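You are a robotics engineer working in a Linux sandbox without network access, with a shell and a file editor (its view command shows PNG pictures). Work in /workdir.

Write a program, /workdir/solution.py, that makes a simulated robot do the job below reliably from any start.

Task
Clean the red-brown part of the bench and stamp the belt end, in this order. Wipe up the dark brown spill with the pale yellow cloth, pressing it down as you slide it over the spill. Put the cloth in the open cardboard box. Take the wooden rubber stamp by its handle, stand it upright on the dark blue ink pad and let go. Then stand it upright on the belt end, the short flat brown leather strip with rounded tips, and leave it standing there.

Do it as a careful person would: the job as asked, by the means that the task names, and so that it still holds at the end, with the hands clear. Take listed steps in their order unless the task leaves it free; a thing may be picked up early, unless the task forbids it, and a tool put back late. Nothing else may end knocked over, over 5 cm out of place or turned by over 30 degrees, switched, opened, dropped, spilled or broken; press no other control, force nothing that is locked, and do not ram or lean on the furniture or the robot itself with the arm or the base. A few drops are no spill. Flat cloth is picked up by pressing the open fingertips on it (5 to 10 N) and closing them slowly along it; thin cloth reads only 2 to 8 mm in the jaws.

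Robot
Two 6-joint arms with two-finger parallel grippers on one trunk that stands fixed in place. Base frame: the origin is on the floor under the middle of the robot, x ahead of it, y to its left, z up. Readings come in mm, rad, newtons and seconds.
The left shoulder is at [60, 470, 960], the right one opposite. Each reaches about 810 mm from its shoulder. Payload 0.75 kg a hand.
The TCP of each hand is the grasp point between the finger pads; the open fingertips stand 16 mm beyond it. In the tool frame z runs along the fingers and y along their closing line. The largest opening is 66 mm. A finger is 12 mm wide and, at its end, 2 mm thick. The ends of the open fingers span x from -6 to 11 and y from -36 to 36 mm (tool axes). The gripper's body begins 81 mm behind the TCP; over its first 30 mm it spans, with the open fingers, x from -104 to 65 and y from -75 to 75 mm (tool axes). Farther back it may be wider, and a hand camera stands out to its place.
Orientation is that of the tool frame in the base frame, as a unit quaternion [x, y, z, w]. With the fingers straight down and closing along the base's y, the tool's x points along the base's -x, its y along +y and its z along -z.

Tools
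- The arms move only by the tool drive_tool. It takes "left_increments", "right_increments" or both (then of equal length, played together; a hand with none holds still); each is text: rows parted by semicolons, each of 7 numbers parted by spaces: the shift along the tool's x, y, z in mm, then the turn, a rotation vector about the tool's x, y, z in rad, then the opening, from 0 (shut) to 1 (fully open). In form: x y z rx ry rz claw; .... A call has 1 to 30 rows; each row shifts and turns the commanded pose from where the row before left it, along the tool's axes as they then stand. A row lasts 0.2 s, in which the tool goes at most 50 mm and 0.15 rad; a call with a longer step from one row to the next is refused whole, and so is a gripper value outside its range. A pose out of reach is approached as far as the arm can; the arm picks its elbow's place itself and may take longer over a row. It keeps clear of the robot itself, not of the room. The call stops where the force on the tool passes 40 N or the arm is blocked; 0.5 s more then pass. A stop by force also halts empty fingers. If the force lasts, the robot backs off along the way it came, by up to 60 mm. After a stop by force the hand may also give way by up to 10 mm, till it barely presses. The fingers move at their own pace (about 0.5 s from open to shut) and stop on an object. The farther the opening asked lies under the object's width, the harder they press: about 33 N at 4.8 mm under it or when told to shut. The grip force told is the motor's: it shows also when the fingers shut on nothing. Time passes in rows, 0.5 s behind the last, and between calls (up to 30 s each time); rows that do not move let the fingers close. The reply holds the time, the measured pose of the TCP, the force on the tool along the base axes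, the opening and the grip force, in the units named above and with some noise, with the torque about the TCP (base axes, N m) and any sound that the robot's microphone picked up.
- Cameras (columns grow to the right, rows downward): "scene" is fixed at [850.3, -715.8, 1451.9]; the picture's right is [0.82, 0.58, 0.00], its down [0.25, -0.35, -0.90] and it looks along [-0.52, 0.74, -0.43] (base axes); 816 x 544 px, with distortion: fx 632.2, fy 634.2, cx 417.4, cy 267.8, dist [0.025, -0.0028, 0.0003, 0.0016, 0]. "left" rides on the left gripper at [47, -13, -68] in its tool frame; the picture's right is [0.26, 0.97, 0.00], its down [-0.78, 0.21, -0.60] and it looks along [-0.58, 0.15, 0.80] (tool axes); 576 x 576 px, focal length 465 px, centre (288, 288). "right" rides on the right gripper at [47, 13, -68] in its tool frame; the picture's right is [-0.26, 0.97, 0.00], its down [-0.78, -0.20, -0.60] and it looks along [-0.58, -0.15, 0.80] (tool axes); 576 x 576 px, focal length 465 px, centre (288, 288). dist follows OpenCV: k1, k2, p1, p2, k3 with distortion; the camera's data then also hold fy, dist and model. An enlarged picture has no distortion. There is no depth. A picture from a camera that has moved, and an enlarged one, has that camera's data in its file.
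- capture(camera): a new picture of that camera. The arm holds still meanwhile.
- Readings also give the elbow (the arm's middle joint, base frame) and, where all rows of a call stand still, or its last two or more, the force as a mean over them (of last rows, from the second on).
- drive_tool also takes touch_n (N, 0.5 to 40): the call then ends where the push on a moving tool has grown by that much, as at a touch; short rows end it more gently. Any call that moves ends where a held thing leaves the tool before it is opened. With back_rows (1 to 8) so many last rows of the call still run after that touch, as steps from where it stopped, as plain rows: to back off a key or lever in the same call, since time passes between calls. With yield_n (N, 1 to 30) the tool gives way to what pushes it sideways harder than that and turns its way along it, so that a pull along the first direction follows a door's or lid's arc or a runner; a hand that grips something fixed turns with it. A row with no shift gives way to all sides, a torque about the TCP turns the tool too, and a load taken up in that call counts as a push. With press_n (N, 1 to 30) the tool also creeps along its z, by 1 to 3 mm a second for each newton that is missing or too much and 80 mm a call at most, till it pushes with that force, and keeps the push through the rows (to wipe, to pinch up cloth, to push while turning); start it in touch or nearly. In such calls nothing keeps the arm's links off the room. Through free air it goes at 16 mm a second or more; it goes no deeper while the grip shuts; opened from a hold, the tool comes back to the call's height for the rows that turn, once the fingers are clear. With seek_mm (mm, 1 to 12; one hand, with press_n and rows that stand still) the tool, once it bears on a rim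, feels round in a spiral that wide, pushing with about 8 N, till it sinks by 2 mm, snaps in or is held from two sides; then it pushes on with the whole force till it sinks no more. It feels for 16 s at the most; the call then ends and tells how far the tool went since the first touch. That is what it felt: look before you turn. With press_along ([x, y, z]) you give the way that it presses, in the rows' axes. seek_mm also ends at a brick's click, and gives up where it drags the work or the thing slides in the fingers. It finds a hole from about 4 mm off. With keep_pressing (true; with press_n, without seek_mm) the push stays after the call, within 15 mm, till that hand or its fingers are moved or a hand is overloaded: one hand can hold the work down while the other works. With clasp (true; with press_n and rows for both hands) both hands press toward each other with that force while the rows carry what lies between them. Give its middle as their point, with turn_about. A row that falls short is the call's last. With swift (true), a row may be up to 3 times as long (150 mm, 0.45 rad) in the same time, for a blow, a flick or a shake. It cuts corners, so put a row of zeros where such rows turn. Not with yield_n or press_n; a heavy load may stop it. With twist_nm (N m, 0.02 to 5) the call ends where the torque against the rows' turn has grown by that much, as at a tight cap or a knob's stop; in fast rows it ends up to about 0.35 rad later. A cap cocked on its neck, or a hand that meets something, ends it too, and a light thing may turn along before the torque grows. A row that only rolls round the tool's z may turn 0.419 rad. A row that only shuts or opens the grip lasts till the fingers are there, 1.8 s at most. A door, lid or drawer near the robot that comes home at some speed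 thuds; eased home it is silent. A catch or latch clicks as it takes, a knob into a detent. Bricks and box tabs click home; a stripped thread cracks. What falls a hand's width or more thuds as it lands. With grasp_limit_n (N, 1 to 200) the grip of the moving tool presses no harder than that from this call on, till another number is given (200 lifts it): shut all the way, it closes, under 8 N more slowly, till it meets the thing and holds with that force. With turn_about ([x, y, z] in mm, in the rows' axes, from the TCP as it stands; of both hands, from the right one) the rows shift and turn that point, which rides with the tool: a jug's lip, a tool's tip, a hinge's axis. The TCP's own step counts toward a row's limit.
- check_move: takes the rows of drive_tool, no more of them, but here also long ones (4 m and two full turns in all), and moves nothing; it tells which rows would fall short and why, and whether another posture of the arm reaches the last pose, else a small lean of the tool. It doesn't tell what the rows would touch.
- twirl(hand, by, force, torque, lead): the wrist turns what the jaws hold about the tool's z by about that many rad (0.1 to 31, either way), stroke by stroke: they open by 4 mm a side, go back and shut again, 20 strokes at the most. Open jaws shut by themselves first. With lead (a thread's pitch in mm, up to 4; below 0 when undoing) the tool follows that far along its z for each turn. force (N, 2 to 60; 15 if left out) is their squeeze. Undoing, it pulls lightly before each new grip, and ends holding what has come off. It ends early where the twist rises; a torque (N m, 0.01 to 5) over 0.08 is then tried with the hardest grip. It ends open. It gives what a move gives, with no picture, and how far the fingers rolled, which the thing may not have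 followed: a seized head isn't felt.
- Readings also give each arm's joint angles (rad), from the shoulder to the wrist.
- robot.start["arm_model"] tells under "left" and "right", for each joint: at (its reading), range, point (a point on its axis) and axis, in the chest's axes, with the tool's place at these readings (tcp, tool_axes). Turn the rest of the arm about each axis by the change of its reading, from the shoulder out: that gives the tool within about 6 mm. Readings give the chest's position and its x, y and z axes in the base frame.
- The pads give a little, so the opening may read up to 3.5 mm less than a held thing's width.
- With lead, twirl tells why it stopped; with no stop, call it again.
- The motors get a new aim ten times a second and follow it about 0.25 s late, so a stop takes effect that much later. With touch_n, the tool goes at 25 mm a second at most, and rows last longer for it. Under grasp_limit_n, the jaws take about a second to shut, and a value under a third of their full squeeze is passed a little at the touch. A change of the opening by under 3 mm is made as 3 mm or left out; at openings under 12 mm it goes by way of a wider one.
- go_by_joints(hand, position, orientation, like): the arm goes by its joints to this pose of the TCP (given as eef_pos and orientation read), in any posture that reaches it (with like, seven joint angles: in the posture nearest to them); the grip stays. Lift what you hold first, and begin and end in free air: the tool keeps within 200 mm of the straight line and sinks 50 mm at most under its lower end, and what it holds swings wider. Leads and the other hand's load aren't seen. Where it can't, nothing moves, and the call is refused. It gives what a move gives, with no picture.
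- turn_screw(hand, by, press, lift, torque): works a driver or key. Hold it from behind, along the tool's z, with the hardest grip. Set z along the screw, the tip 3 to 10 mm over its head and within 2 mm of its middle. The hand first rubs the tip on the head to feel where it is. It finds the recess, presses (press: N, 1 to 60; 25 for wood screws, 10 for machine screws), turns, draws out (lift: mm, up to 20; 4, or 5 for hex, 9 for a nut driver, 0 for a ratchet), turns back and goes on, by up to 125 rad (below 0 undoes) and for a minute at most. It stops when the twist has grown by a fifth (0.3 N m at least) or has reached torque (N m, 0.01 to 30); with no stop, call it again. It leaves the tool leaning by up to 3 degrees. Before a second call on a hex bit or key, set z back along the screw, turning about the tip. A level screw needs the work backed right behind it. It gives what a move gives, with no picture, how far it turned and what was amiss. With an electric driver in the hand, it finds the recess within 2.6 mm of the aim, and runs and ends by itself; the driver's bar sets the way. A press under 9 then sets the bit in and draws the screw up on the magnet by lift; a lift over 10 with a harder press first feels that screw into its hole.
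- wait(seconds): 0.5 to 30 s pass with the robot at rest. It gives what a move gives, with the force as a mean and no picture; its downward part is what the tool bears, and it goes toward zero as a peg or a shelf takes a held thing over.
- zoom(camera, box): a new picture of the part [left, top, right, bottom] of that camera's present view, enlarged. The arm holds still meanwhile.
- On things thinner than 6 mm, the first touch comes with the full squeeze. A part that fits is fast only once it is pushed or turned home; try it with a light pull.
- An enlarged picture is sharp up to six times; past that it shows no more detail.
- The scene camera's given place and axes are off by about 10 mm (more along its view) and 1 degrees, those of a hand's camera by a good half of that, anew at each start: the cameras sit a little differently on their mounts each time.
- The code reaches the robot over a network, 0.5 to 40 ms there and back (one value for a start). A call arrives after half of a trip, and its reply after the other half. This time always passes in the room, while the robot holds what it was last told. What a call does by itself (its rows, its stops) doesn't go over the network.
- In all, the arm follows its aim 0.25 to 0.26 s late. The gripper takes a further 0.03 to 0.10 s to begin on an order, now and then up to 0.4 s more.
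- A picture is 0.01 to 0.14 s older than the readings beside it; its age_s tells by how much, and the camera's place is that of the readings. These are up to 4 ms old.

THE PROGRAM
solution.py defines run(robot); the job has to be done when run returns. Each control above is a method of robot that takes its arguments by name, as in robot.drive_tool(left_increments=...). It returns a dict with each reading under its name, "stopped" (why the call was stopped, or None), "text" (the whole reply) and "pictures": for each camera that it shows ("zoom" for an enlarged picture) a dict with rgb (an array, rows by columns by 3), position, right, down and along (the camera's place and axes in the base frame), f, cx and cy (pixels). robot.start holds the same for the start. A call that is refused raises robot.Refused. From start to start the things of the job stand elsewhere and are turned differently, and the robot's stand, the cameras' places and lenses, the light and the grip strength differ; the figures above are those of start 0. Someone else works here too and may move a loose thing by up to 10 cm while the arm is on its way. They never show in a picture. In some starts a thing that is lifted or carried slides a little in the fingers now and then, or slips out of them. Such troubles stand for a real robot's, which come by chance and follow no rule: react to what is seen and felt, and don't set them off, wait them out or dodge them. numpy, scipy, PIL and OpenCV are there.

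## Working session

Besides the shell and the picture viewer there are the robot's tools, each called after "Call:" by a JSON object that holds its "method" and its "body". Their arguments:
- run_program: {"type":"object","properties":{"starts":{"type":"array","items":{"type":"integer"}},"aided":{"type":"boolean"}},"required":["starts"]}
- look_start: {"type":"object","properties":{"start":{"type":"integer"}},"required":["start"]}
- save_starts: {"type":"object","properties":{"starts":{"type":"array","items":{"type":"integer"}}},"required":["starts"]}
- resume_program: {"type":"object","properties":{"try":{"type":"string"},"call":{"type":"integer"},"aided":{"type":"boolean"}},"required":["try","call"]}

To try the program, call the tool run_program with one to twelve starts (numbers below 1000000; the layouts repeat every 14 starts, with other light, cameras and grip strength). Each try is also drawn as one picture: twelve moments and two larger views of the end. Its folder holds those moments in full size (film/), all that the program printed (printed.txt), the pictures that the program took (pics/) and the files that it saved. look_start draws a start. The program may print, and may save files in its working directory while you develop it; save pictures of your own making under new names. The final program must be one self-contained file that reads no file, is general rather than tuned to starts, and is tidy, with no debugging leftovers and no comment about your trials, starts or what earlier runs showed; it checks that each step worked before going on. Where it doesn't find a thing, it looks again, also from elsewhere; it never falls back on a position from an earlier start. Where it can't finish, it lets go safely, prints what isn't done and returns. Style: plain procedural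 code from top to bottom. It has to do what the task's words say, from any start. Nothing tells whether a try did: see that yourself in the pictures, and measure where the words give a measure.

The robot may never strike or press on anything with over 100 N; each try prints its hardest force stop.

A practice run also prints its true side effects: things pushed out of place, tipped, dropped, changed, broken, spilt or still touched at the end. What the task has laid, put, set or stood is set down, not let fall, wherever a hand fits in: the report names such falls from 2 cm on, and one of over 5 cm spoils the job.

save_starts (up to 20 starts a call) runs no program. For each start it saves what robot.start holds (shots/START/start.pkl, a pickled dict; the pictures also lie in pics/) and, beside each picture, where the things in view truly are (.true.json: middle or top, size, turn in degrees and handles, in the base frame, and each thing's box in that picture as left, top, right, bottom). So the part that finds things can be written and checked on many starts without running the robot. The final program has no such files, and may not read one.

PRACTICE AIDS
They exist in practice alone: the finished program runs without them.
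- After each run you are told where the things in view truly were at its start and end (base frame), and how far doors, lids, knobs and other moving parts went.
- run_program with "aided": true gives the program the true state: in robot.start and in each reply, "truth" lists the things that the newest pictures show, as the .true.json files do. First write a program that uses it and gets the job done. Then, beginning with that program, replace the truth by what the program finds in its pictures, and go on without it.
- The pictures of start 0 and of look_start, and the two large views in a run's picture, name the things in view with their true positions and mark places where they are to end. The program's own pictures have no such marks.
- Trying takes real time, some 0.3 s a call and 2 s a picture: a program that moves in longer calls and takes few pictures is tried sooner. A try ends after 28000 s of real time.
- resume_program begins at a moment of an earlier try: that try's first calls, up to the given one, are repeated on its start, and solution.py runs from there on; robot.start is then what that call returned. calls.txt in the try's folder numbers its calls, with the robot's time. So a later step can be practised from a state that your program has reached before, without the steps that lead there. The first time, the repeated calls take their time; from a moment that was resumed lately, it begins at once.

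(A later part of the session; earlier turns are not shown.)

```bash
cd /workdir/dev && cat p4_look.py && cat logwrap.py build.sh
```

```text
# ---------------------------------------------------------------- keeping clear

CLEAR = 115.0                               # how high over the bench the hand travels
CLOTH_CLEAR = 190.0                         # the same with the cloth hanging from it


def block(*limits):
    """Points all through a block with these limits in x, y and z."""
    steps = [np.linspace(low, high, int(np.ceil((high - low) / 10)) + 1) for low, high in limits]
    return np.stack(np.meshgrid(*steps), axis=-1).reshape(-1, 3)


def finger(width, side):
    z = np.linspace(-65, TIP, 10)
    slices = zip(z, np.interp(z, [-40, TIP], [25, 5.5]), np.interp(z, [-65, TIP], [28, 2.5]))
    return np.vstack([block((3 - wide, 3 + wide), (width / 2, width / 2 + thick), (z, z))
                      for z, wide, thick in slices]) * [1, side, 1]


FINGERTIP = np.array([3.0, 0.0, TIP])
BODY = np.vstack([block((-20, 20), (-75, 75), (-90, -65)), block((35, 62), (-26, 0), (-90, -58)),
                  block((-104, 65), (-25, 25), (-116, -81)), block((-45, 45), (-45, 45), (-200, -116))[::3]])


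def hand_points(width):
    return np.vstack([finger(width, 1), finger(width, -1), BODY])


def gap_to(rig, names, points):
    """How near the points come to these things; the box is hollow."""
    gap = np.inf
    for name in set(names) & set(rig.things):
        local = (points - rig.things[name].place) @ rig.things[name].axes
        for length, width, height in [(62, 30, 20), (28, 28, 78)] if name == "stamp" else [SHAPES[name].size]:
            out = np.abs(local[:, :2]) - [length / 2, width / 2]
            aside = np.hypot(*np.maximum(out, 0).T) + (np.maximum(-out.max(axis=1), 0) if name == "box" else 0)
            gap = min(gap, np.hypot(aside, np.maximum(local[:, 2] - height, 0)).min())
    return gap


def posture(rig, tips, width, rolls=(0,), margin=22.0):
    """The plainest axes of the tool in which the fingertips reach all the points with the hand clear of
    the things: their cost, the gap that is left, and the axes."""
    hand, best = hand_points(width), (np.inf, -np.inf, None)
    for lean, swing, roll in product(range(0, 66, 3), (0, -15, 15, -30, 30, -45, 45), rolls):
        cost = 0.3 * lean + 0.12 * abs(swing) + 0.08 * abs(roll)
        if cost >= best[0]:
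            continue
        tool = turn(UP * np.radians(swing)) @ tool_axes(rig, np.mean(tips, axis=0), *np.radians([lean, roll]))
        tcps = np.array(tips) - tool @ FINGERTIP
        if all(in_reach(rig, tcp, tool) for tcp in tcps):
            gap = min(gap_to(rig, ["stamp", "box", "pad"], (tcps[:, None] + hand @ tool.T).reshape(-1, 3)),
                      tcps[:, 2].min() + (BODY @ tool[2]).min() - rig.bench)
            best = min(best, (cost + 2 * max(margin - gap, 0), gap, tool), key=lambda option: option[0])
    return best


def lifted(rig, tcp, tool, height):
    """The pose over this one in which all of the hand is that high over the bench; it leans as the reach asks."""
    tip, hand, outward = tcp + tool @ FINGERTIP, hand_points(OPENING), heading(bearing(rig, tcp))
    for lean, back in [(lean, 0) for lean in range(0, 31, 2)] + [(30, back) for back in range(10, 300, 10)]:
        axes = turn(np.cross(outward, UP) * np.radians(lean)) @ tool
        at = tip - axes @ FINGERTIP - back * outward
        at[2] = max(at[2], rig.bench + height - (hand @ axes[2]).min())
        if in_reach(rig, at, axes):
            return at, axes
    raise GiveUp("a place is out of reach")


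def go(rig, poses, step=30.0):
    """Moves through free air; the joints' friction alone can stop a call, so a stop is tried again slowly."""
    if follow(rig, poses, step):
        rig.reading = rig.robot.wait(seconds=0.5)
        at = hand_pose(rig)[0]
        nearest = int(np.argmin([np.linalg.norm(tcp - at) for tcp, _ in poses]))
        if follow(rig, poses[nearest:], min(step, 10.0)):
            raise GiveUp("the arm is held up on its way")


def rise(rig, height=CLEAR, step=20.0):
    go(rig, [lifted(rig, *hand_pose(rig), height)], step)


def travel(rig, tcp, tool, height=CLEAR):
    """Goes up and across, till the hand is over the pose."""
    go(rig, [lifted(rig, *hand_pose(rig), height), lifted(rig, tcp, tool, height)])


# ---------------------------------------------------------------- looking

# Bearing from the shoulder, distance from it, height over the bench, lean and roll; angles in degrees.
TOUR = np.array([(-28, 290, 295, 0, 0), (-52, 300, 275, 0, -10), (-47, 430, 245, 0, 10), (-45, 520, 225, 25, 0),
                 (-35, 440, 215, 0, 50), (-18, 430, 235, -5, 0), (-30, 400, 205, 0, -35)])
TOUR_SHIFTS = [(0, 0, 0, 0, 0), (12, 20, 0, 10, -15), (-10, -10, -10, 4, 20)]
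OPEN_PIXEL, CORNER_PIXEL = (290, 200), (85, 90)   # free in the picture with the hand open, and with it full


def snap(rig):
    rig.reading = rig.robot.wait(seconds=0.5)
    return hand_view(rig, rig.robot.capture(camera="left")["pictures"]["left"])


def look(rig):
    return describe(snap(rig), rig.wood)


def tour_pose(rig, stop):
    tcp = rig.shoulder * [1, 1, 0] + stop[1] * heading(np.radians(stop[0])) + UP * (rig.bench + stop[2])
    return tcp, tool_axes(rig, tcp, *np.radians(stop[3:]))


def survey(rig, names):
    """Looks the bench over, and again from other places while one of these things is missing."""
    earlier = [] if rig.wood is not None else [hand_view(rig, rig.robot.start["pictures"]["left"])]
    missing = list(names)
    for shift in TOUR_SHIFTS:
        views = []
        for stop in TOUR + shift:
            travel(rig, *tour_pose(rig, stop))
            views.append(snap(rig))
        if rig.wood is None:
            earlier += views
            if not calibrate(rig, earlier):
                continue
            views = [describe(view, rig.wood) for view in earlier]
            map_worktop(rig, views)
        else:
            views = [describe(view, rig.wood) for view in views]
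        for name in list(missing):
            rig.things.pop(name, None)
            found = search(rig, views, name)
            if found:
                rig.things[name] = found
                missing.remove(name)
        if not missing:
            return
    raise GiveUp(f"not found: {', '.join(missing)}")


def look_at(rig, point, distance, pixel=OPEN_PIXEL, roll=0.0, height=CLEAR):
    """A view that has the point at that pixel, from about that far."""
    picture = rig.robot.start["pictures"]["left"]
    ray = rig.mount[1] @ [pixel[0] - picture["cx"], pixel[1] - picture["cy"], picture["f"]]
    hand = hand_points(OPENING)
    for lean in np.radians(np.arange(0, 60, 2)):
        tool = tool_axes(rig, point, lean, roll)
        along = tool @ ray / np.linalg.norm(ray)
        tcp = point - tool @ rig.mount[0] - distance * along
        tcp += along / along[2] * max(0, rig.bench + height - tcp[2] - (hand @ tool[2]).min())
        if in_reach(rig, tcp, tool):
            break
    travel(rig, tcp, tool, height)
    return look(rig)


def recognise(rig, view, name):
    """The thing in this view, where it was last seen or elsewhere, or None."""
    last = rig.things[name]
    return name in SHAPES and refit(rig, [view], name, last.place, last.axes) or search(rig, [view], name)


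def locate(rig, name):
    """Looks at the thing from near by, till it is seen where it was seen before."""
    for attempt in range(5):
        last = rig.things[name]
        distance = {"box": 340, "belt": 290, "cloth": 280}.get(name, 250)
        found = recognise(rig, look_at(rig, last.place, distance, roll=(0, 0.4, -0.4)[attempt % 3]), name)
        if not found:
            survey(rig, [name])
            continue
        rig.things[name] = found
        if np.linalg.norm(found.place - last.place) < 12:
            return found
    raise GiveUp(f"the {name} can't be made out")


def box_has_stayed(rig):
    """Whether the fixed camera still shows the box's edges where it showed them the last time."""
    box, face = rig.things["box"], SHAPES["box"].face
    earlier, rig.scene = rig.scene, rig.robot.capture(camera="scene")["pictures"]["scene"]
    before, now = (describe(make_view(picture, *camera_of(picture)), 200 * WOOD) for picture in (earlier, rig.scene))
    hull = cv2.convexHull(np.int32(project(now, box.place + np.vstack([face, face * [1, 1, 0]]) @ box.axes.T)))
    inside = cv2.fillConvexPoly(np.zeros(now.edges.shape, np.uint8), hull, 1) > 0
    kept = np.vdot(before.edges[inside], now.edges[inside]).real / np.vdot(before.edges[inside], before.edges[inside]).real
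    note("box kept", kept)
    return kept > 0.6

# ---- development wrapper (not part of the final program) ----
import pickle as _pk, copy as _copy
_R = []
def note(tag, *values):
    r = _R[0]; o = [e[2] for e in r.log if 'left_width' in e[2]][-1]
    def f(v):
        if isinstance(v, np.ndarray) and v.shape == (3, 3):
            return 'lean %.0f yaw %.0f' % (np.degrees(np.arccos(-v[2, 2])), np.degrees(np.arctan2(-v[1, 0], -v[0, 0])))
        return np.round(v, 2).tolist() if isinstance(v, (np.ndarray, float, np.floating)) else v
    print('#%d t%.0f' % (len(r.log) - 1, o['time']), tag, *[f(v) for v in values], '| w', o['left_width'], o['left_finger_force'], 'F', o['left_wrist_force'], o.get('stopped') or '')
def spy(rig, p, half=130):
    c = rig.robot.start['pictures']['scene']; d = np.array(p) - c['position']; z = d @ c['along']
    u = c['cx'] + c['f'] * (d @ c['right']) / z; v = c['cy'] + c['f'] * (d @ c['down']) / z; h = half * c['f'] / z
    u = np.clip(u, 1.5 * h, 816 - 1.5 * h); v = np.clip(v, h, 544 - h)
    rig.robot.zoom(camera='scene', box=[int(u - 1.5 * h), int(v - h), int(u + 1.5 * h), int(v + h)])
class _Log:
    def __init__(s, r):
        s._r = r; s.start = r.start; s.Refused = r.Refused; s.log = [('start', {}, s._pack(r.start))]; s.states = {}
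    def _pack(s, out):
        o = dict(out)
        o['pictures'] = {}
        for c, p in (out.get('pictures') or {}).items():
            q = dict(p); q['png'] = cv2.imencode('.png', np.ascontiguousarray(q.pop('rgb')[:, :, ::-1]))[1].tobytes(); o['pictures'][c] = q
        return o
    def __getattr__(s, n):
        f = getattr(s._r, n)
        def g(**k):
            out = f(**k); s.log.append((n, k, s._pack(out)))
            if out.get('stopped'): print('#%d STOPPED' % (len(s.log) - 1), out['stopped'][:150], out.get('left_wrist_force'))
            if n in ('capture', 'zoom') and _RIG:
                s.states[len(s.log) - 1] = _pk.dumps({a: b for a, b in vars(_RIG[0]).items() if a not in ('robot', 'reading', 'inland', 'scene')})
            return out
        return g
_run = run; _make_rig = make_rig; _RIG = []
def make_rig(robot):
    _RIG.append(_make_rig(robot)); return _RIG[-1]
def run(robot):
    r = _Log(robot); _R[:] = [r]; _RIG.clear()
    try:
        _run(r)
    finally:
        _pk.dump(r.log, open('log.pkl', 'wb')); _pk.dump((r.states, getattr(_RIG[0], 'inland', None)), open('states.pkl', 'wb'))
#!/bin/bash
# usage: build.sh part1 part2 ...  -> /workdir/solution.py
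cd /workdir/dev; cat "$@" > ../solution.py; python -m py_compile ../solution.py && wc -l ../solution.py
```

```bash
cd /workdir/dev && cat p5_job.py
```

```text
# ---------------------------------------------------------------- the cloth

PINCH_FORCE, WIPE_FORCE = 7.0, 8.0
LANE = 16.0                                 # between two strokes of the cloth
LEAST_GAP = 5.0                             # between the hand and a thing that it isn't to touch


def holds_cloth(rig):
    return rig.claw == 0 and 0.8 < rig.reading["left_width"] < 16.0


def let_go(rig, opening=1.0):
    work_claw(rig, np.linspace(rig.reading["left_width"] / OPENING + 0.08, opening, 5).clip(0, 1))
    rig.held = None


def cheapest(options):
    """Of options that begin with their cost and the gap that they leave, the rest of the cheapest."""
    _, gap, *rest = min(options, key=lambda option: option[0])
    note("plan", gap, *[value for value in rest if np.size(value) < 10])
    if gap < LEAST_GAP:
        raise GiveUp("there is no room for the hand, or the place is out of reach")
    return rest


def pick_cloth(rig):
    """Pinches the cloth near its middle and lifts it."""
    for _ in range(5):
        if rig.claw < 1:
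            let_go(rig)
        cloth = locate(rig, "cloth")
        options = []
        for nearer in (0, 12, 24, 36):
            tip = cloth.place - nearer * heading(bearing(rig, cloth.place)) + 2 * UP
            cost, gap, tool = posture(rig, [tip, tip + 30 * UP], OPENING)
            options.append((cost + 0.25 * nearer, gap, tip, tool))
        tip, tool = cheapest(options)
        tcp = tip - tool @ FINGERTIP
        travel(rig, tcp, tool)
        go(rig, [(tcp + 40 * UP, tool)], 20)
        move(rig, tcp + 25 * UP, tool, within=5)
        under = share([look(rig)], "yellow", tip + plate(40, 40, 0, 20))
        note("under", under)
        if under < 0.6:
            continue
        follow(rig, [(tcp + 3 * UP, tool)], 6)
        work_claw(rig, [1] * 12, **pressing(rig, PINCH_FORCE))
        work_claw(rig, [*np.linspace(0.95, 0, 15), 0, 0, 0], **pressing(rig, PINCH_FORCE))
        note("pinched", hand_pose(rig)[0] - tcp)
        rise(rig, CLOTH_CLEAR, 15)
        if holds_cloth(rig):
            return
    raise GiveUp("the cloth can't be picked up")


def strokes(places, angle, beyond):
    """A path over the places, to and fro at that angle, that goes so far beyond them."""
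    along, across = heading(angle), heading(angle + np.pi / 2)
    ahead, aside = places @ along, places @ across
    half = max(np.ptp(aside) / 2 + min(beyond - 8, 0), 4)
    path = []
    for k, lane in enumerate((aside.min() + aside.max()) / 2 + np.linspace(-half, half, int(2 * half / LANE) + 2)):
        near = ahead[np.abs(aside - lane) <= max(LANE, np.abs(aside - lane).min())]
        ends = (near.min() + near.max()) / 2 + np.array([1, -1]) * max(np.ptp(near) / 2 + beyond, 14) * (-1) ** k
        path += [end * along + lane * across + UP * (places[0, 2] + 3) for end in ends]


def wipe(rig, places, angle):
    """Presses the cloth down and slides it over the places."""
    options = []
    for beyond in (16, 4, -8):
        path = strokes(places, angle, beyond)
        cost, gap, tool = posture(rig, path, 3.0, rolls=(0, -30, 30, -60, 60, -90, 90))
        options.append((cost - 0.6 * beyond, gap, beyond, path, tool))
        if gap > 18:
            break
    _, path, tool = cheapest(options)
    tcps = path - tool @ FINGERTIP
    travel(rig, tcps[0], tool, CLOTH_CLEAR)
    go(rig, [(tcps[0] + 25 * UP, tool)], 20)
    follow(rig, [(tcps[0] + 5 * UP, tool)], 6)
    wiped = holds_cloth(rig)
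    if wiped:
        work_claw(rig, [0] * 10, **pressing(rig, WIPE_FORCE))
        level = UP * (hand_pose(rig)[0][2] - tcps[0][2])
        wiped = not follow(rig, [(tcp + level, tool) for tcp in tcps[1:]], 10, **pressing(rig, WIPE_FORCE))
        note("wiped", level[2], hand_pose(rig)[0] - tcps[-1])
        spy(rig, tcps[0])
    rise(rig, CLOTH_CLEAR)
    return wiped and holds_cloth(rig)


def left_of_spill(rig):
    """The places at and round the spill that are still tinged by it, or None if they can't be seen."""
    spill = rig.things["spill"]
    for roll, distance in [(0, 330), (0.7, 380), (-0.7, 380), (1.4, 400)]:
        if rig.claw == 0:
            view = look_at(rig, spill.place, distance, CORNER_PIXEL, roll, CLOTH_CLEAR)
        else:
            view = look_at(rig, spill.place, 250, OPEN_PIXEL, roll)
        views = without([view], rig, ["box", "stamp"])
        shown = places_of(rig, colour_map(views, "reddish", rig.bench) > 0.5)
        part = np.mean(cdist(spill.places, shown).min(axis=1, initial=np.inf) < GRID)
        places = places_of(rig, patches(colour_map(views, "trace", rig.bench) > 0.5, 3))
        places = places[cdist(places, spill.places).min(axis=1) < 25]
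        note("left", part, len(places) * GRID ** 2)
        if part > 0.95:
            return places if len(places) * GRID ** 2 > 25 else places[:0]
    return None


def wipe_up(rig):
    """Wipes over all of the spill twice, and then over whatever still shows of it."""
    spill = rig.things["spill"]
    places, passes = spill.places, 0
    for attempt in range(9):
        if not holds_cloth(rig):
            pick_cloth(rig)
        passes += wipe(rig, places, bearing(rig, spill.place) + attempt % 2 * np.pi / 2)
        if passes >= 2:
            places = left_of_spill(rig)
            if places is None:
                places = spill.places
            elif len(places) == 0:
                return
    raise GiveUp("some of the spill still shows")


def lay_cloth_down(rig):
    """Lays the cloth on the bench where the spill was."""
    tip = rig.things["spill"].place + 30 * UP
    _, _, tool = posture(rig, [tip], OPENING)
    travel(rig, tip - tool @ FINGERTIP, tool, CLOTH_CLEAR)
    go(rig, [(tip - tool @ FINGERTIP, tool)], 15)
    let_go(rig)
    rig.things["cloth"].place = rig.things["spill"].place
    rise(rig)


def plan_drop(rig, box):
    """The pose in which the fingers are as deep in the box, and as near its middle, as the hand allows."""
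    options = []
    for nearer, height in product((0, 12, 24), (50, 62, 74, 86, 98)):
        tip = box.place - nearer * heading(bearing(rig, box.place)) + height * UP
        cost, gap, tool = posture(rig, [tip], 36.0, margin=18.0)
        options.append((cost + 0.5 * nearer + 0.5 * height, gap, nearer, height, tip, tool))
    _, _, tip, tool = cheapest(options)
    return tip - tool @ FINGERTIP, tool


def bring_over_box(rig):
    """Carries the cloth till it hangs over the box; returns the pose to let it go in, or None."""
    for _ in range(3):
        box = rig.things["box"]
        pose = plan_drop(rig, box)
        travel(rig, *pose, CLOTH_CLEAR)
        rig.reading = rig.robot.wait(seconds=1.0)
        spy(rig, box.place + 70 * UP, 170)
        if not holds_cloth(rig):
            return None
        if box_has_stayed(rig):
            return pose
        found = recognise(rig, look_at(rig, box.place, 520, (105, 115), height=CLOTH_CLEAR), "box")
        note("box again", found and found.place - box.place, found and found.score)
        if not found:
            lay_cloth_down(rig)
            locate(rig, "box")
            return None
        rig.things["box"] = found
    return None


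def cloth_in_box(rig):
    """Whether the cloth shows inside the box, and none of it beside the box."""
    box = rig.things["box"]
    for roll, pixel in [(0, (290, 150)), (0.6, (290, 110))]:
        view = look_at(rig, box.place + 35 * UP, 300, pixel, roll)
        inside = share([view], "yellow", box.place + block((-85, 85), (-55, 55), (66, 66)) @ box.axes.T)
        outside = find_patch(rig, [view], "cloth")
        note("in box", inside, outside and outside.place)
        spy(rig, box.place + 70 * UP, 170)
        if outside:
            rig.things["cloth"] = outside
            return False
        if inside > 0.04:
            return True
    return False


def stow_cloth(rig):
    for _ in range(4):
        if not holds_cloth(rig):
            pick_cloth(rig)
        pose = bring_over_box(rig)
        if pose:
            go(rig, [(pose[0] + 12 * UP, pose[1])], 12)
            move(rig, *pose, within=6, step=5)
            note("down", hand_pose(rig)[0] - pose[0])
            spy(rig, rig.things["box"].place + 70 * UP, 170)
            let_go(rig, 0.55)
            rise(rig, CLEAR + 30)
        if rig.claw < 1:
            let_go(rig)
        if cloth_in_box(rig):
            return
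    raise GiveUp("the cloth doesn't lie in the box")


# ---------------------------------------------------------------- the stamp

GRIP = np.array([2.5, 0.0, 0.0])            # where the handle lies between the fingers
GRIP_HEIGHT = 56.0                          # over the stamp's sole
SKEW = -0.26                                # turned so from the closing line, the stamp lies across the picture
CARRY = 30.0                                # the sole's height over the bench on the way
SET_FORCE = 4.0
TOPS = {"pad": 13.0, "belt": 4.0}
SLACK = {"pad": (9.0, 9.0, 0.3), "belt": (20.0, 4.5, 0.15)}   # along, across and in turn


def yaw_of(axes):
    return np.arctan2(axes[1, 0], axes[0, 0])


def roll_of(rig, tcp, tool):
    return wrap(bearing(rig, tcp) + np.pi - yaw_of(tool), 2 * np.pi)


def holds_stamp(rig):
    return rig.claw == 0 and 16.0 < rig.reading["left_width"] < 31.0


def stands_on(rig, name):
    stamp, target = rig.things["stamp"], rig.things[name]
    off = [*((stamp.place - target.place) @ target.axes)[:2], wrap(yaw_of(stamp.axes) - yaw_of(target.axes), np.pi)]
    note("off " + name, np.array(off), stamp.score, target.score)
    return np.all(np.abs(off) <= SLACK[name])


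def goal_on(rig, name):
    return rig.things[name].place + TOPS[name] * UP, yaw_of(rig.things[name].axes)


def hand_for(rig, held, place, yaw, roll=0.0):
    """The hand's pose in which the stamp that it holds so stands at the place; of the two, the one in reach
    that is nearer to this roll."""
    tools = [turn(UP * (yaw + flip)) @ held[1].T for flip in (0, np.pi)]
    return min([(place - tool @ held[0], tool) for tool in tools], key=lambda pose: (
        not in_reach(rig, pose[0] + 10 * UP, pose[1]), abs(roll_of(rig, *pose) - roll)))


def plan_grip(rig, stamp, name):
    """The tool's axes for taking the stamp, such that it can be stood on that thing."""
    options, hand = [], hand_points(OPENING)
    for lean, roll in product(np.radians(np.arange(0, 45, 3)), np.radians(np.arange(-100, 101, 10))):
        tool = tool_axes(rig, stamp.place, lean, roll)
        tcp = stamp.place + GRIP_HEIGHT * UP - tool @ GRIP
        there = hand_for(rig, (tool.T @ (stamp.place - tcp), tool.T @ stamp.axes), *goal_on(rig, name))
        if all(in_reach(rig, at + 35 * UP, axes) for at, axes in [(tcp, tool), there]):
            gap = min(gap_to(rig, ["box"], at + hand @ axes.T) for at, axes in [(tcp, tool), there])
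            skew = wrap(yaw_of(tool) + np.pi / 2 - yaw_of(stamp.axes) - SKEW, np.pi)
            cost = 6 * lean + 6 * skew ** 2 + 0.3 * (roll ** 2 + roll_of(rig, *there) ** 2) + 0.2 * max(20 - gap, 0)
            options.append((cost, gap, np.degrees([lean, roll, skew, roll_of(rig, *there)]), tool))
    return cheapest(options or [(0, 0)])[1]


def take_stamp(rig, name):
    """Grips the stamp's handle; returns whether it did."""
    stamp = rig.things["stamp"]
    tool = plan_grip(rig, stamp, name)
    travel(rig, stamp.place + (GRIP_HEIGHT + 60) * UP, tool, stamp.place[2] - rig.bench + 100)
    for above, within in [(20, 4), (0, 2)]:
        found = refit(rig, [look(rig)], "stamp", stamp.place, stamp.axes)
        if not found:
            return False
        note("stamp at", above, found.place - stamp.place, found.score, found.seen)
        stamp = rig.things["stamp"] = found
        move(rig, stamp.place + (GRIP_HEIGHT + above) * UP - tool @ GRIP, tool, within, 12)
    work_claw(rig, [0.7, 0.55, 0.45, 0, 0])
    tcp, tool = hand_pose(rig)
    rig.held = (tool.T @ (stamp.place - tcp), tool.T @ stamp.axes)
    note("gripped", rig.held[0])
    if not holds_stamp(rig):
        let_go(rig)
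    return rig.held is not None


def see_held(rig):
    """Notes how the stamp lies in the fingers; returns the view."""
    view = look(rig)
    tcp, tool = hand_pose(rig)
    found = fit([view], SHAPES["stamp"], tcp + tool @ rig.held[0], tool @ rig.held[1],
                np.array([1.5, 1.5, 2.5, 0.04, 0.04, 0.06]))
    note("held", tool.T @ (found.place - tcp) - rig.held[0], np.degrees(turn_between(tool @ rig.held[1], found.axes)),
         found.score, found.seen)
    if found.score > 0.4:
        rig.held = (tool.T @ (found.place - tcp), tool.T @ found.axes)
    rig.things["stamp"].place, rig.things["stamp"].axes = tcp + tool @ rig.held[0], tool @ rig.held[1]
    return view


def carry(rig, place, yaw):
    """Carries the stamp low over the bench till it hangs over the place."""
    tcp, tool = hand_pose(rig)
    sole = tcp + tool @ rig.held[0]
    there, axes = hand_for(rig, rig.held, place, yaw)
    height = rig.bench + CARRY
    if gap_to(rig, ["box"], np.linspace(sole, place, 30)) < 45:
        height += SHAPES["box"].size[2] - 10
    start, end = tcp + UP * (height - sole[2]), there + UP * (height - place[2])
    half = (start + end) / 2
    half_roll = (roll_of(rig, end, axes) - roll_of(rig, start, tool)) / 2
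    go(rig, [(start, tool)], 8)
    if holds_stamp(rig):
        halfway = turn(UP * (bearing(rig, half) - bearing(rig, start) - half_roll)) @ tool
        go(rig, [(half, halfway), (end, axes)], 18)


def hover(rig, place, yaw, above):
    tcp, tool = hand_for(rig, rig.held, place, yaw, roll_of(rig, *hand_pose(rig)))
    if above:
        move(rig, tcp + above * UP, tool, within=2, step=8)
    else:
        follow(rig, [(tcp, tool)], 3)
    note("hover", hand_pose(rig)[0] - tcp)


def set_down(rig, place, yaw):
    """Stands the stamp at the place that it hangs over, lets go and draws the hand up."""
    hover(rig, place, yaw, 0)
    work_claw(rig, [0] * 8, **pressing(rig, SET_FORCE))
    tcp, tool = hand_pose(rig)
    note("set", tcp + tool @ rig.held[0] - place)
    rig.things["stamp"].place, rig.things["stamp"].axes = standing(place, yaw_of(tool @ rig.held[1]))
    spy(rig, place + 30 * UP, 70)
    let_go(rig)
    go(rig, [lifted(rig, tcp, tool, place[2] - rig.bench + 100)], 12)


def stand_stamp_on(rig, name):
    for _ in range(3):
        locate(rig, "stamp")
        locate(rig, name)
        if stands_on(rig, name):
            return
        if not take_stamp(rig, name):
            continue
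        carry(rig, *goal_on(rig, name))
        for above in (16, 10):
            if not holds_stamp(rig):
                break
            view = see_held(rig)
            last = rig.things[name]
            found = fit(without([view], rig, ["stamp"]), SHAPES[name], last.place, last.axes, np.array([2, 2, 0, 0, 0, 0.02]))
            note("target", found.place - last.place, found.score, found.seen, found.colour)
            hover(rig, *goal_on(rig, name), above)
        if holds_stamp(rig):
            set_down(rig, *goal_on(rig, name))
        else:
            note("LOST")
            let_go(rig)
    raise GiveUp(f"the stamp doesn't stand on the {name}")


# ---------------------------------------------------------------- the job

def run(robot):
    rig = make_rig(robot)
    survey(rig, ["stamp", "box", "pad", "belt", "cloth", "spill"])
    note("survey", rig.bench, *[thing.place for thing in rig.things.values()])
    wipe_up(rig)
    stow_cloth(rig)
    left_of_spill(rig)
    stand_stamp_on(rig, "pad")
    stand_stamp_on(rig, "belt")
    travel(rig, *tour_pose(rig, TOUR[0]))
```

View /workdir/start0/pics/000_scene.png

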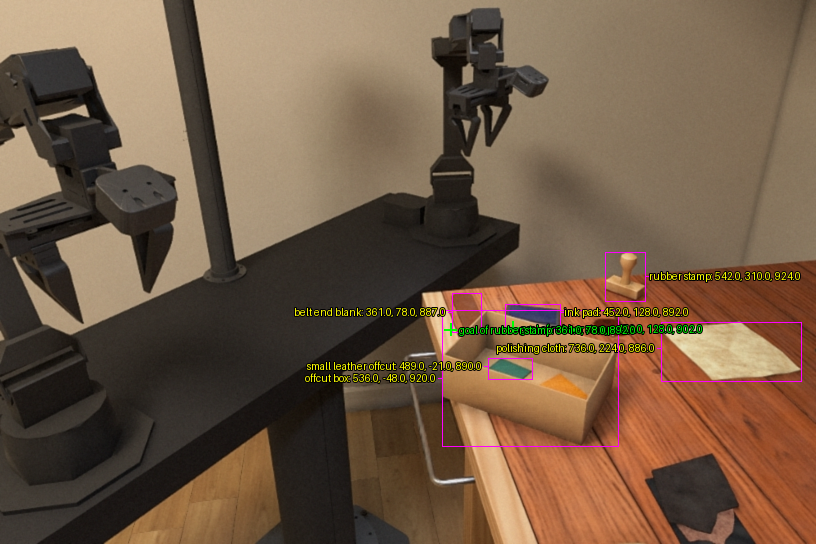

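```bash
cd /workdir && ls runs | tail -30; cat dev/off.py dev/util.py dev/t9.py dev/pics.py; cat runs/012_start2/printed.txt | cut -c1-220
```

```text
008_start12
008_start13
008_start2
008_start3
008_start4
008_start5
008_start6
008_start7
009_start15
009_start26
010_start16
010_start17
010_start18
010_start19
010_start20
010_start21
010_start22
010_start23
010_start24
010_start25
010_start27
010_start28
011_start2
011_start4
012_start12
012_start13
012_start2
012_start3
012_start6
012_start7
# offline helpers: calibrate from a logged run
from util import *
import time,os,types,sys
np.set_printoptions(suppress=True,linewidth=200,precision=2)
def module(*parts):
    m=types.ModuleType('sol'); exec(compile(''.join(open('/workdir/dev/'+p).read() for p in parts),'sol','exec'),m.__dict__); return m
SURV={i:('007' if i in (1,8,9) else '008')+f'_start{i}' for i in range(14)}
def truth(st):
    T={}
    for c in ['scene','left']:
        for t in json.load(open(f'/workdir/shots/{st%14}/pics/000_{c}.true.json'))['things']: T.setdefault(t['name'],t)
    return dict(cloth=T['polishing cloth'],box=T['offcut box'],stamp=T['rubber stamp'],pad=T['ink pad'],belt=T['belt end blank'])
def rig_views(m,run,n=8):
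    L=load(run); rig=m.make_rig(types.SimpleNamespace(start=L[0][2])); V=[]
    for i,p,r in shots(L)[:n]:
        rig.reading=r; V.append(m.hand_view(rig,p))
    m.calibrate(rig,V)
    return L,rig,V
S2={s:('009' if s in (15,26) else '010')+f'_start{s}' for s in range(15,29)}
def cached(s): return pickle.load(open(f'/workdir/dev/cache/{s}.pkl','rb'))
def draw(m,v,shape,place,axes,im=None,col=(0,255,0)):
    im=v.rgb.copy() if im is None else im
    P=m.evidence(v,shape,place,axes)
    if not P: return im
    P=P[0]
    for q in m.project(v,P): 
        if abs(q).max()<3000: cv2.circle(im,(int(q[0]*16),int(q[1]*16)),14,col,-1,cv2.LINE_AA,4)
    return im
def yawof(axes): return np.degrees(np.arctan2(axes[1,0],axes[0,0]))
PARTS=('p1_arm.py','p2_cam.py','p3_see.py','p4_look.py','p5_job.py')
def replay(m,run):
    """-> L, at(i) giving (rig as at picture i, view)"""
    L=load(run); S,inland=pickle.load(open(f'/workdir/runs/{run}/states.pkl','rb'))
    def at(i,cal=None):
        rig=types.SimpleNamespace(**pickle.loads(S[i])); rig.inland=inland; rig.scene=None; rig.robot=types.SimpleNamespace(start=L[0][2])
        last=pickle.loads(S[max(S)])
        if rig.wood is None:
            for k in ('offsets','mount','bench','wood'): setattr(rig,k,last[k])
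        rig.reading=[o for n,k,o in L[:i+1] if 'left_eef_pos' in o][-1]
        p=L[i][2]['pictures'].get('left')
        return rig,(m.describe(m.hand_view(rig,p),rig.wood) if p else None)
    return L,at
import pickle,cv2,numpy as np,json,glob
from scipy.spatial.transform import Rotation as Rot
def load(run):
    log=pickle.load(open(f'/workdir/runs/{run}/log.pkl','rb'))
    for n,k,o in log:
        for c,p in o.get('pictures',{}).items():
            p['rgb']=cv2.imdecode(np.frombuffer(p.pop('png'),np.uint8),1)[:,:,::-1].copy()
    return log
def shots(log,cam='left'):
    last=None;out=[]
    for i,(n,k,o) in enumerate(log):
        if 'left_eef_pos' in o: last=o
        if cam in o.get('pictures',{}): out.append((i,o['pictures'][cam],last))
    return out
def sheet(ims,fn,cols=4,w=380,labels=None):
    o=[]
    for i,im in enumerate(ims):
        if im.ndim==2: im=np.dstack([im]*3)
        im=cv2.resize(np.ascontiguousarray(im[:,:,::-1]).astype(np.uint8),(w,int(w*ims[0].shape[0]/ims[0].shape[1])),interpolation=cv2.INTER_AREA)
        cv2.putText(im,str(labels[i] if labels else i),(4,18),0,0.6,(0,255,0),2); o.append(im)
    while len(o)%cols: o.append(o[0]*0)
    cv2.imwrite(fn,np.vstack([np.hstack(o[i:i+cols]) for i in range(0,len(o),cols)]),[1,90])
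from off import *
m=module(*PARTS); run=sys.argv[1]; L,at=replay(m,run); ims=[];lab=[]
for i in range(int(sys.argv[2]),min(int(sys.argv[3]),len(L))):
    P=L[i][2].get('pictures',{})
    if 'left' in P and i>0:
        rig,v=at(i); im=(v.rgb*(0.5+0.5*v.clear[...,None])).astype(np.uint8)
        tcp,tool=m.hand_pose(rig)
        if rig.held: rig.things['stamp'].place,rig.things['stamp'].axes=tcp+tool@rig.held[0],tool@rig.held[1]
        for n in m.SHAPES:
            if n in rig.things: draw(m,v if n=='stamp' else m.without([v],rig,['stamp'])[0],m.SHAPES[n],rig.things[n].place,rig.things[n].axes,im)
        vv=types.SimpleNamespace(lens=v.lens,place=rig.mount[0],axes=rig.mount[1])
        for side in (1,-1):
            F=m.finger(v.width,side); F=F[(F-vv.place)@vv.axes[:,2]>5]
            cv2.polylines(im,[cv2.convexHull(np.int32(m.project(vv,F)))],True,(0,255,255),1)
        ims.append(im); lab.append(i)
    if 'zoom' in P and len(sys.argv)<5: ims.append(P['zoom']['rgb'][:,137:679]); lab.append(i)
cols=3 if len(ims)<=6 else 4 if len(ims)<=12 else 5 if len(ims)<=20 else 7
sheet(ims,'a.jpg',cols,min(576,1900//cols),lab)
# pics.py run [first last] [cam] -> a.jpg
from off import *
run=sys.argv[1]; a,b=(int(sys.argv[2]),int(sys.argv[3])) if len(sys.argv)>3 else (0,9999); cam=sys.argv[4] if len(sys.argv)>4 else None
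L=load(run); ims=[];lab=[]
for i,(n,k,o) in enumerate(L):
    for c,p in o.get('pictures',{}).items():
        if a<=i<=b and (cam is None or c==cam) and c!='right':
            im=p['rgb']; h,w=im.shape[:2]
            if w>h: im=im[:,(w-h)//2:(w-h)//2+h]
            ims.append(im); lab.append(f'{i} {c}')
cols=3 if len(ims)<=6 else 4 if len(ims)<=12 else 6 if len(ims)<=24 else 8
sheet(ims,'a.jpg',cols,min(576,1800//cols),lab); print(len(ims))
#21 t22 survey 884.24 [498.66, 400.25, 884.24] [488.58, 1.83, 884.24] [370.92, 229.61, 884.24] [324.68, 118.67, 884.24] [699.87, 267.15, 884.24] [527.95, 226.74, 884.24] | w 65.9 0.1 F [16.7, -8.7, 9.0] 
#24 t38 plan 36.59 [699.13, 267.06, 886.24] lean 30 yaw -18 | w 65.9 0.0 F [-28.2, 10.2, -12.4] 
#29 t42 under 0.9700000286102295 | w 65.9 0.0 F [36.2, -11.0, 2.4] 
#32 t56 pinched [3.33, -3.58, 1.63] | w 2.7 7.6 F [4.1, -1.8, 11.8] 
#33 t60 plan 22.83 16 lean 3 yaw -27 | w 2.4 7.5 F [-4.7, 1.8, -9.3] 
#39 t79 wiped -0.28 [7.36, -6.0, 0.2] | w 2.4 7.6 F [19.8, -9.1, 15.8] 
#41 t82 plan 21.79 16 lean 0 yaw -57 | w 2.4 7.5 F [-19.6, 9.4, -10.4] 
#47 t101 wiped 0.06 [10.5, 8.84, -0.93] | w 2.4 7.4 F [-12.3, 15.1, 14.6] 
#52 t106 left 1.0 0 | w 2.4 7.7 F [0.1, -0.8, -7.8] 
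#52 t106 plan 25.2 0 50 [488.58, 1.83, 934.24] lean 21 yaw -48 | w 2.4 7.7 F [0.1, -0.8, -7.8] 
#56 t111 box kept 0.8100000023841858 | w 2.4 7.2 F [-16.2, 20.4, -10.1] 
#58 t115 down [0.73, 0.1, 3.68] | w 2.4 7.0 F [14.3, -15.3, 0.0] 
#65 t124 in box 0.15000000596046448 None | w 65.6 0.1 F [13.6, -15.3, 6.5] 
#69 t128 left 1.0 0 | w 65.6 0.2 F [1.0, -1.4, 4.0] 
#75 t134 off pad [121.83, -174.55, 0.82] 0.83 0.95 | w 65.6 0.0 F [11.8, -9.2, 4.9] 
#75 t134 plan 87.64 [0.0, -50.0, -9.45, -31.77] lean 0 yaw 41 | w 65.6 0.0 F [11.8, -9.2, 4.9] 
#78 t139 stamp at 20 [-0.01, -0.04, 0.0] 0.84 1.0 | w 65.6 0.3 F [-17.8, 2.4, -6.8] 
#81 t141 stamp at 0 [-0.25, 0.18, 0.0] 0.74 1.0 | w 65.6 0.1 F [4.0, -2.2, 6.5] 
#84 t145 gripped [2.83, -1.29, 55.31] | w 21.9 33.0 F [-9.9, 1.6, 0.0] 
#88 t150 held [-1.02, 0.94, -0.25] [0.09, 0.17, -0.12] 0.89 0.69 | w 21.9 32.6 F [6.9, -3.8, -1.3] 
#88 t150 target [-0.05, 0.86, 0.0] 0.84 0.54 0.9800000190734863 | w 21.9 32.6 F [6.9, -3.8, -1.3] 
#89 t152 hover [-1.19, -0.46, 16.54] | w 21.9 33.4 F [-0.4, 1.1, 1.7] 
#91 t153 held [0.09, -0.14, 0.31] [-0.06, 0.45, -0.07] 0.89 0.7 | w 21.9 32.6 F [-2.5, 0.9, 1.7] 
#91 t153 target [-0.12, 0.57, 0.0] 0.83 0.55 1.0 | w 21.9 32.6 F [-2.5, 0.9, 1.7] 
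#92 t153 hover [0.78, -0.56, 10.68] | w 21.9 33.4 F [3.3, -3.7, 6.1] 
#93 t155 hover [1.4, 0.0, 0.9] | w 21.9 33.3 F [4.3, -3.3, 9.1] 
#94 t157 set [2.22, -0.2, 0.69] | w 21.9 32.4 F [4.2, -4.3, 10.3] 
#103 t166 off pad [-1.53, -1.71, -0.0] 0.86 0.87 | w 65.6 0.1 F [10.6, -8.0, 6.6] 
#109 t170 off belt [41.8, -113.54, -0.48] 0.86 0.59 | w 65.6 0.0 F [-6.4, 13.4, -10.2] 
#109 t170 plan 69.24 [0.0, -40.0, -1.04, -82.6] lean 0 yaw 2 | w 65.6 0.0 F [-6.4, 13.4, -10.2] 
#112 t174 stamp at 20 [-0.55, 0.39, 0.0] 0.88 1.0 | w 65.6 0.1 F [-3.4, 2.4, 2.8] 
#115 t177 stamp at 0 [-0.09, 0.49, 0.0] 0.75 1.0 | w 65.6 0.0 F [1.9, -1.4, 6.8] 
#117 t180 gripped [1.99, 0.54, 53.67] | w 21.3 33.4 F [1.1, -0.8, 7.4] 
#121 t184 held [0.77, -0.54, -1.53] [-0.29, 0.46, 0.29] 0.88 0.67 | w 21.3 32.9 F [-7.0, 10.9, -2.3] 
#121 t184 target [0.54, -0.98, 0.0] 0.53 0.74 0.6100000143051147 | w 21.3 32.9 F [-7.0, 10.9, -2.3] 
#122 t185 hover [-0.23, -0.86, 16.71] | w 21.3 33.1 F [2.9, -2.7, 6.4] 
#124 t186 held [-0.08, -0.2, 0.15] [-0.01, -0.13, -0.09] 0.88 0.68 | w 21.3 32.5 F [2.4, -2.4, 6.3] 
#124 t186 target [0.63, -1.01, 0.0] 0.53 0.45 0.5799999833106995 | w 21.3 32.5 F [2.4, -2.4, 6.3] 
#125 t187 hover [-0.14, -0.76, 9.97] | w 21.3 33.3 F [1.1, -1.2, 4.9] 
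#126 t188 hover [1.23, 1.25, 0.67] | w 21.3 32.9 F [3.0, -4.7, 8.4] 
#127 t190 set [1.5, 0.87, 0.57] | w 21.3 33.3 F [4.4, -7.1, 14.6] 
#139 t206 off belt [-20.23, -1.42, 0.01] 0.82 0.4 | w 65.9 0.1 F [8.4, -12.2, 7.3] 
#139 t206 plan 68.7 [0.0, -80.0, -4.53, -79.86] lean 0 yaw 27 | w 65.9 0.1 F [8.4, -12.2, 7.3] 
#142 t212 stamp at 20 [-0.46, 0.3, 0.0] 0.88 1.0 | w 65.9 0.1 F [-9.8, 14.5, -5.2] 
#145 t215 stamp at 0 [-0.18, -0.15, 0.0] 0.8 1.0 | w 65.9 0.1 F [1.4, -2.9, 6.5] 
#147 t218 gripped [0.9, 0.39, 53.82] | w 21.3 33.1 F [-0.4, 0.4, 5.9] 
#151 t221 held [0.65, -0.31, -0.99] [-0.48, 0.29, 0.09] 0.95 0.62 | w 21.3 33.8 F [12.1, -14.3, 2.3] 
#151 t221 target [1.12, -2.43, 0.0] 0.29 0.89 0.5099999904632568 | w 21.3 33.8 F [12.1, -14.3, 2.3] 
#152 t222 hover [0.8, 0.29, 17.45] | w 21.3 32.6 F [3.0, -3.5, 6.8] 
#154 t223 held [-0.16, 0.04, 0.14] [0.26, -0.25, -0.11] 0.92 0.63 | w 21.3 33.4 F [2.9, -2.6, 6.1] 
#154 t223 target [1.22, -2.79, 0.0] 0.38 0.58 0.5 | w 21.3 33.4 F [2.9, -2.6, 6.1] 
#155 t224 hover [0.14, -0.63, 11.01] | w 21.3 33.0 F [0.9, -3.8, 6.9] 
#156 t225 hover [1.27, 0.88, 0.71] | w 21.3 33.0 F [4.2, -4.4, 12.0] 
#157 t227 set [1.44, 1.22, 0.49] | w 21.3 32.8 F [4.1, -6.4, 12.0] 
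#190 t269 off belt [18.4, -2.26, 0.02] 0.83 0.5 | w 65.9 0.1 F [11.4, -12.7, 8.4] 
```

```bash
cd /workdir/dev && python t9.py 012_start2 100 150 x && cp a.jpg b.jpg && python t9.py 012_start12 100 150 x
```

```text
(no output)
```

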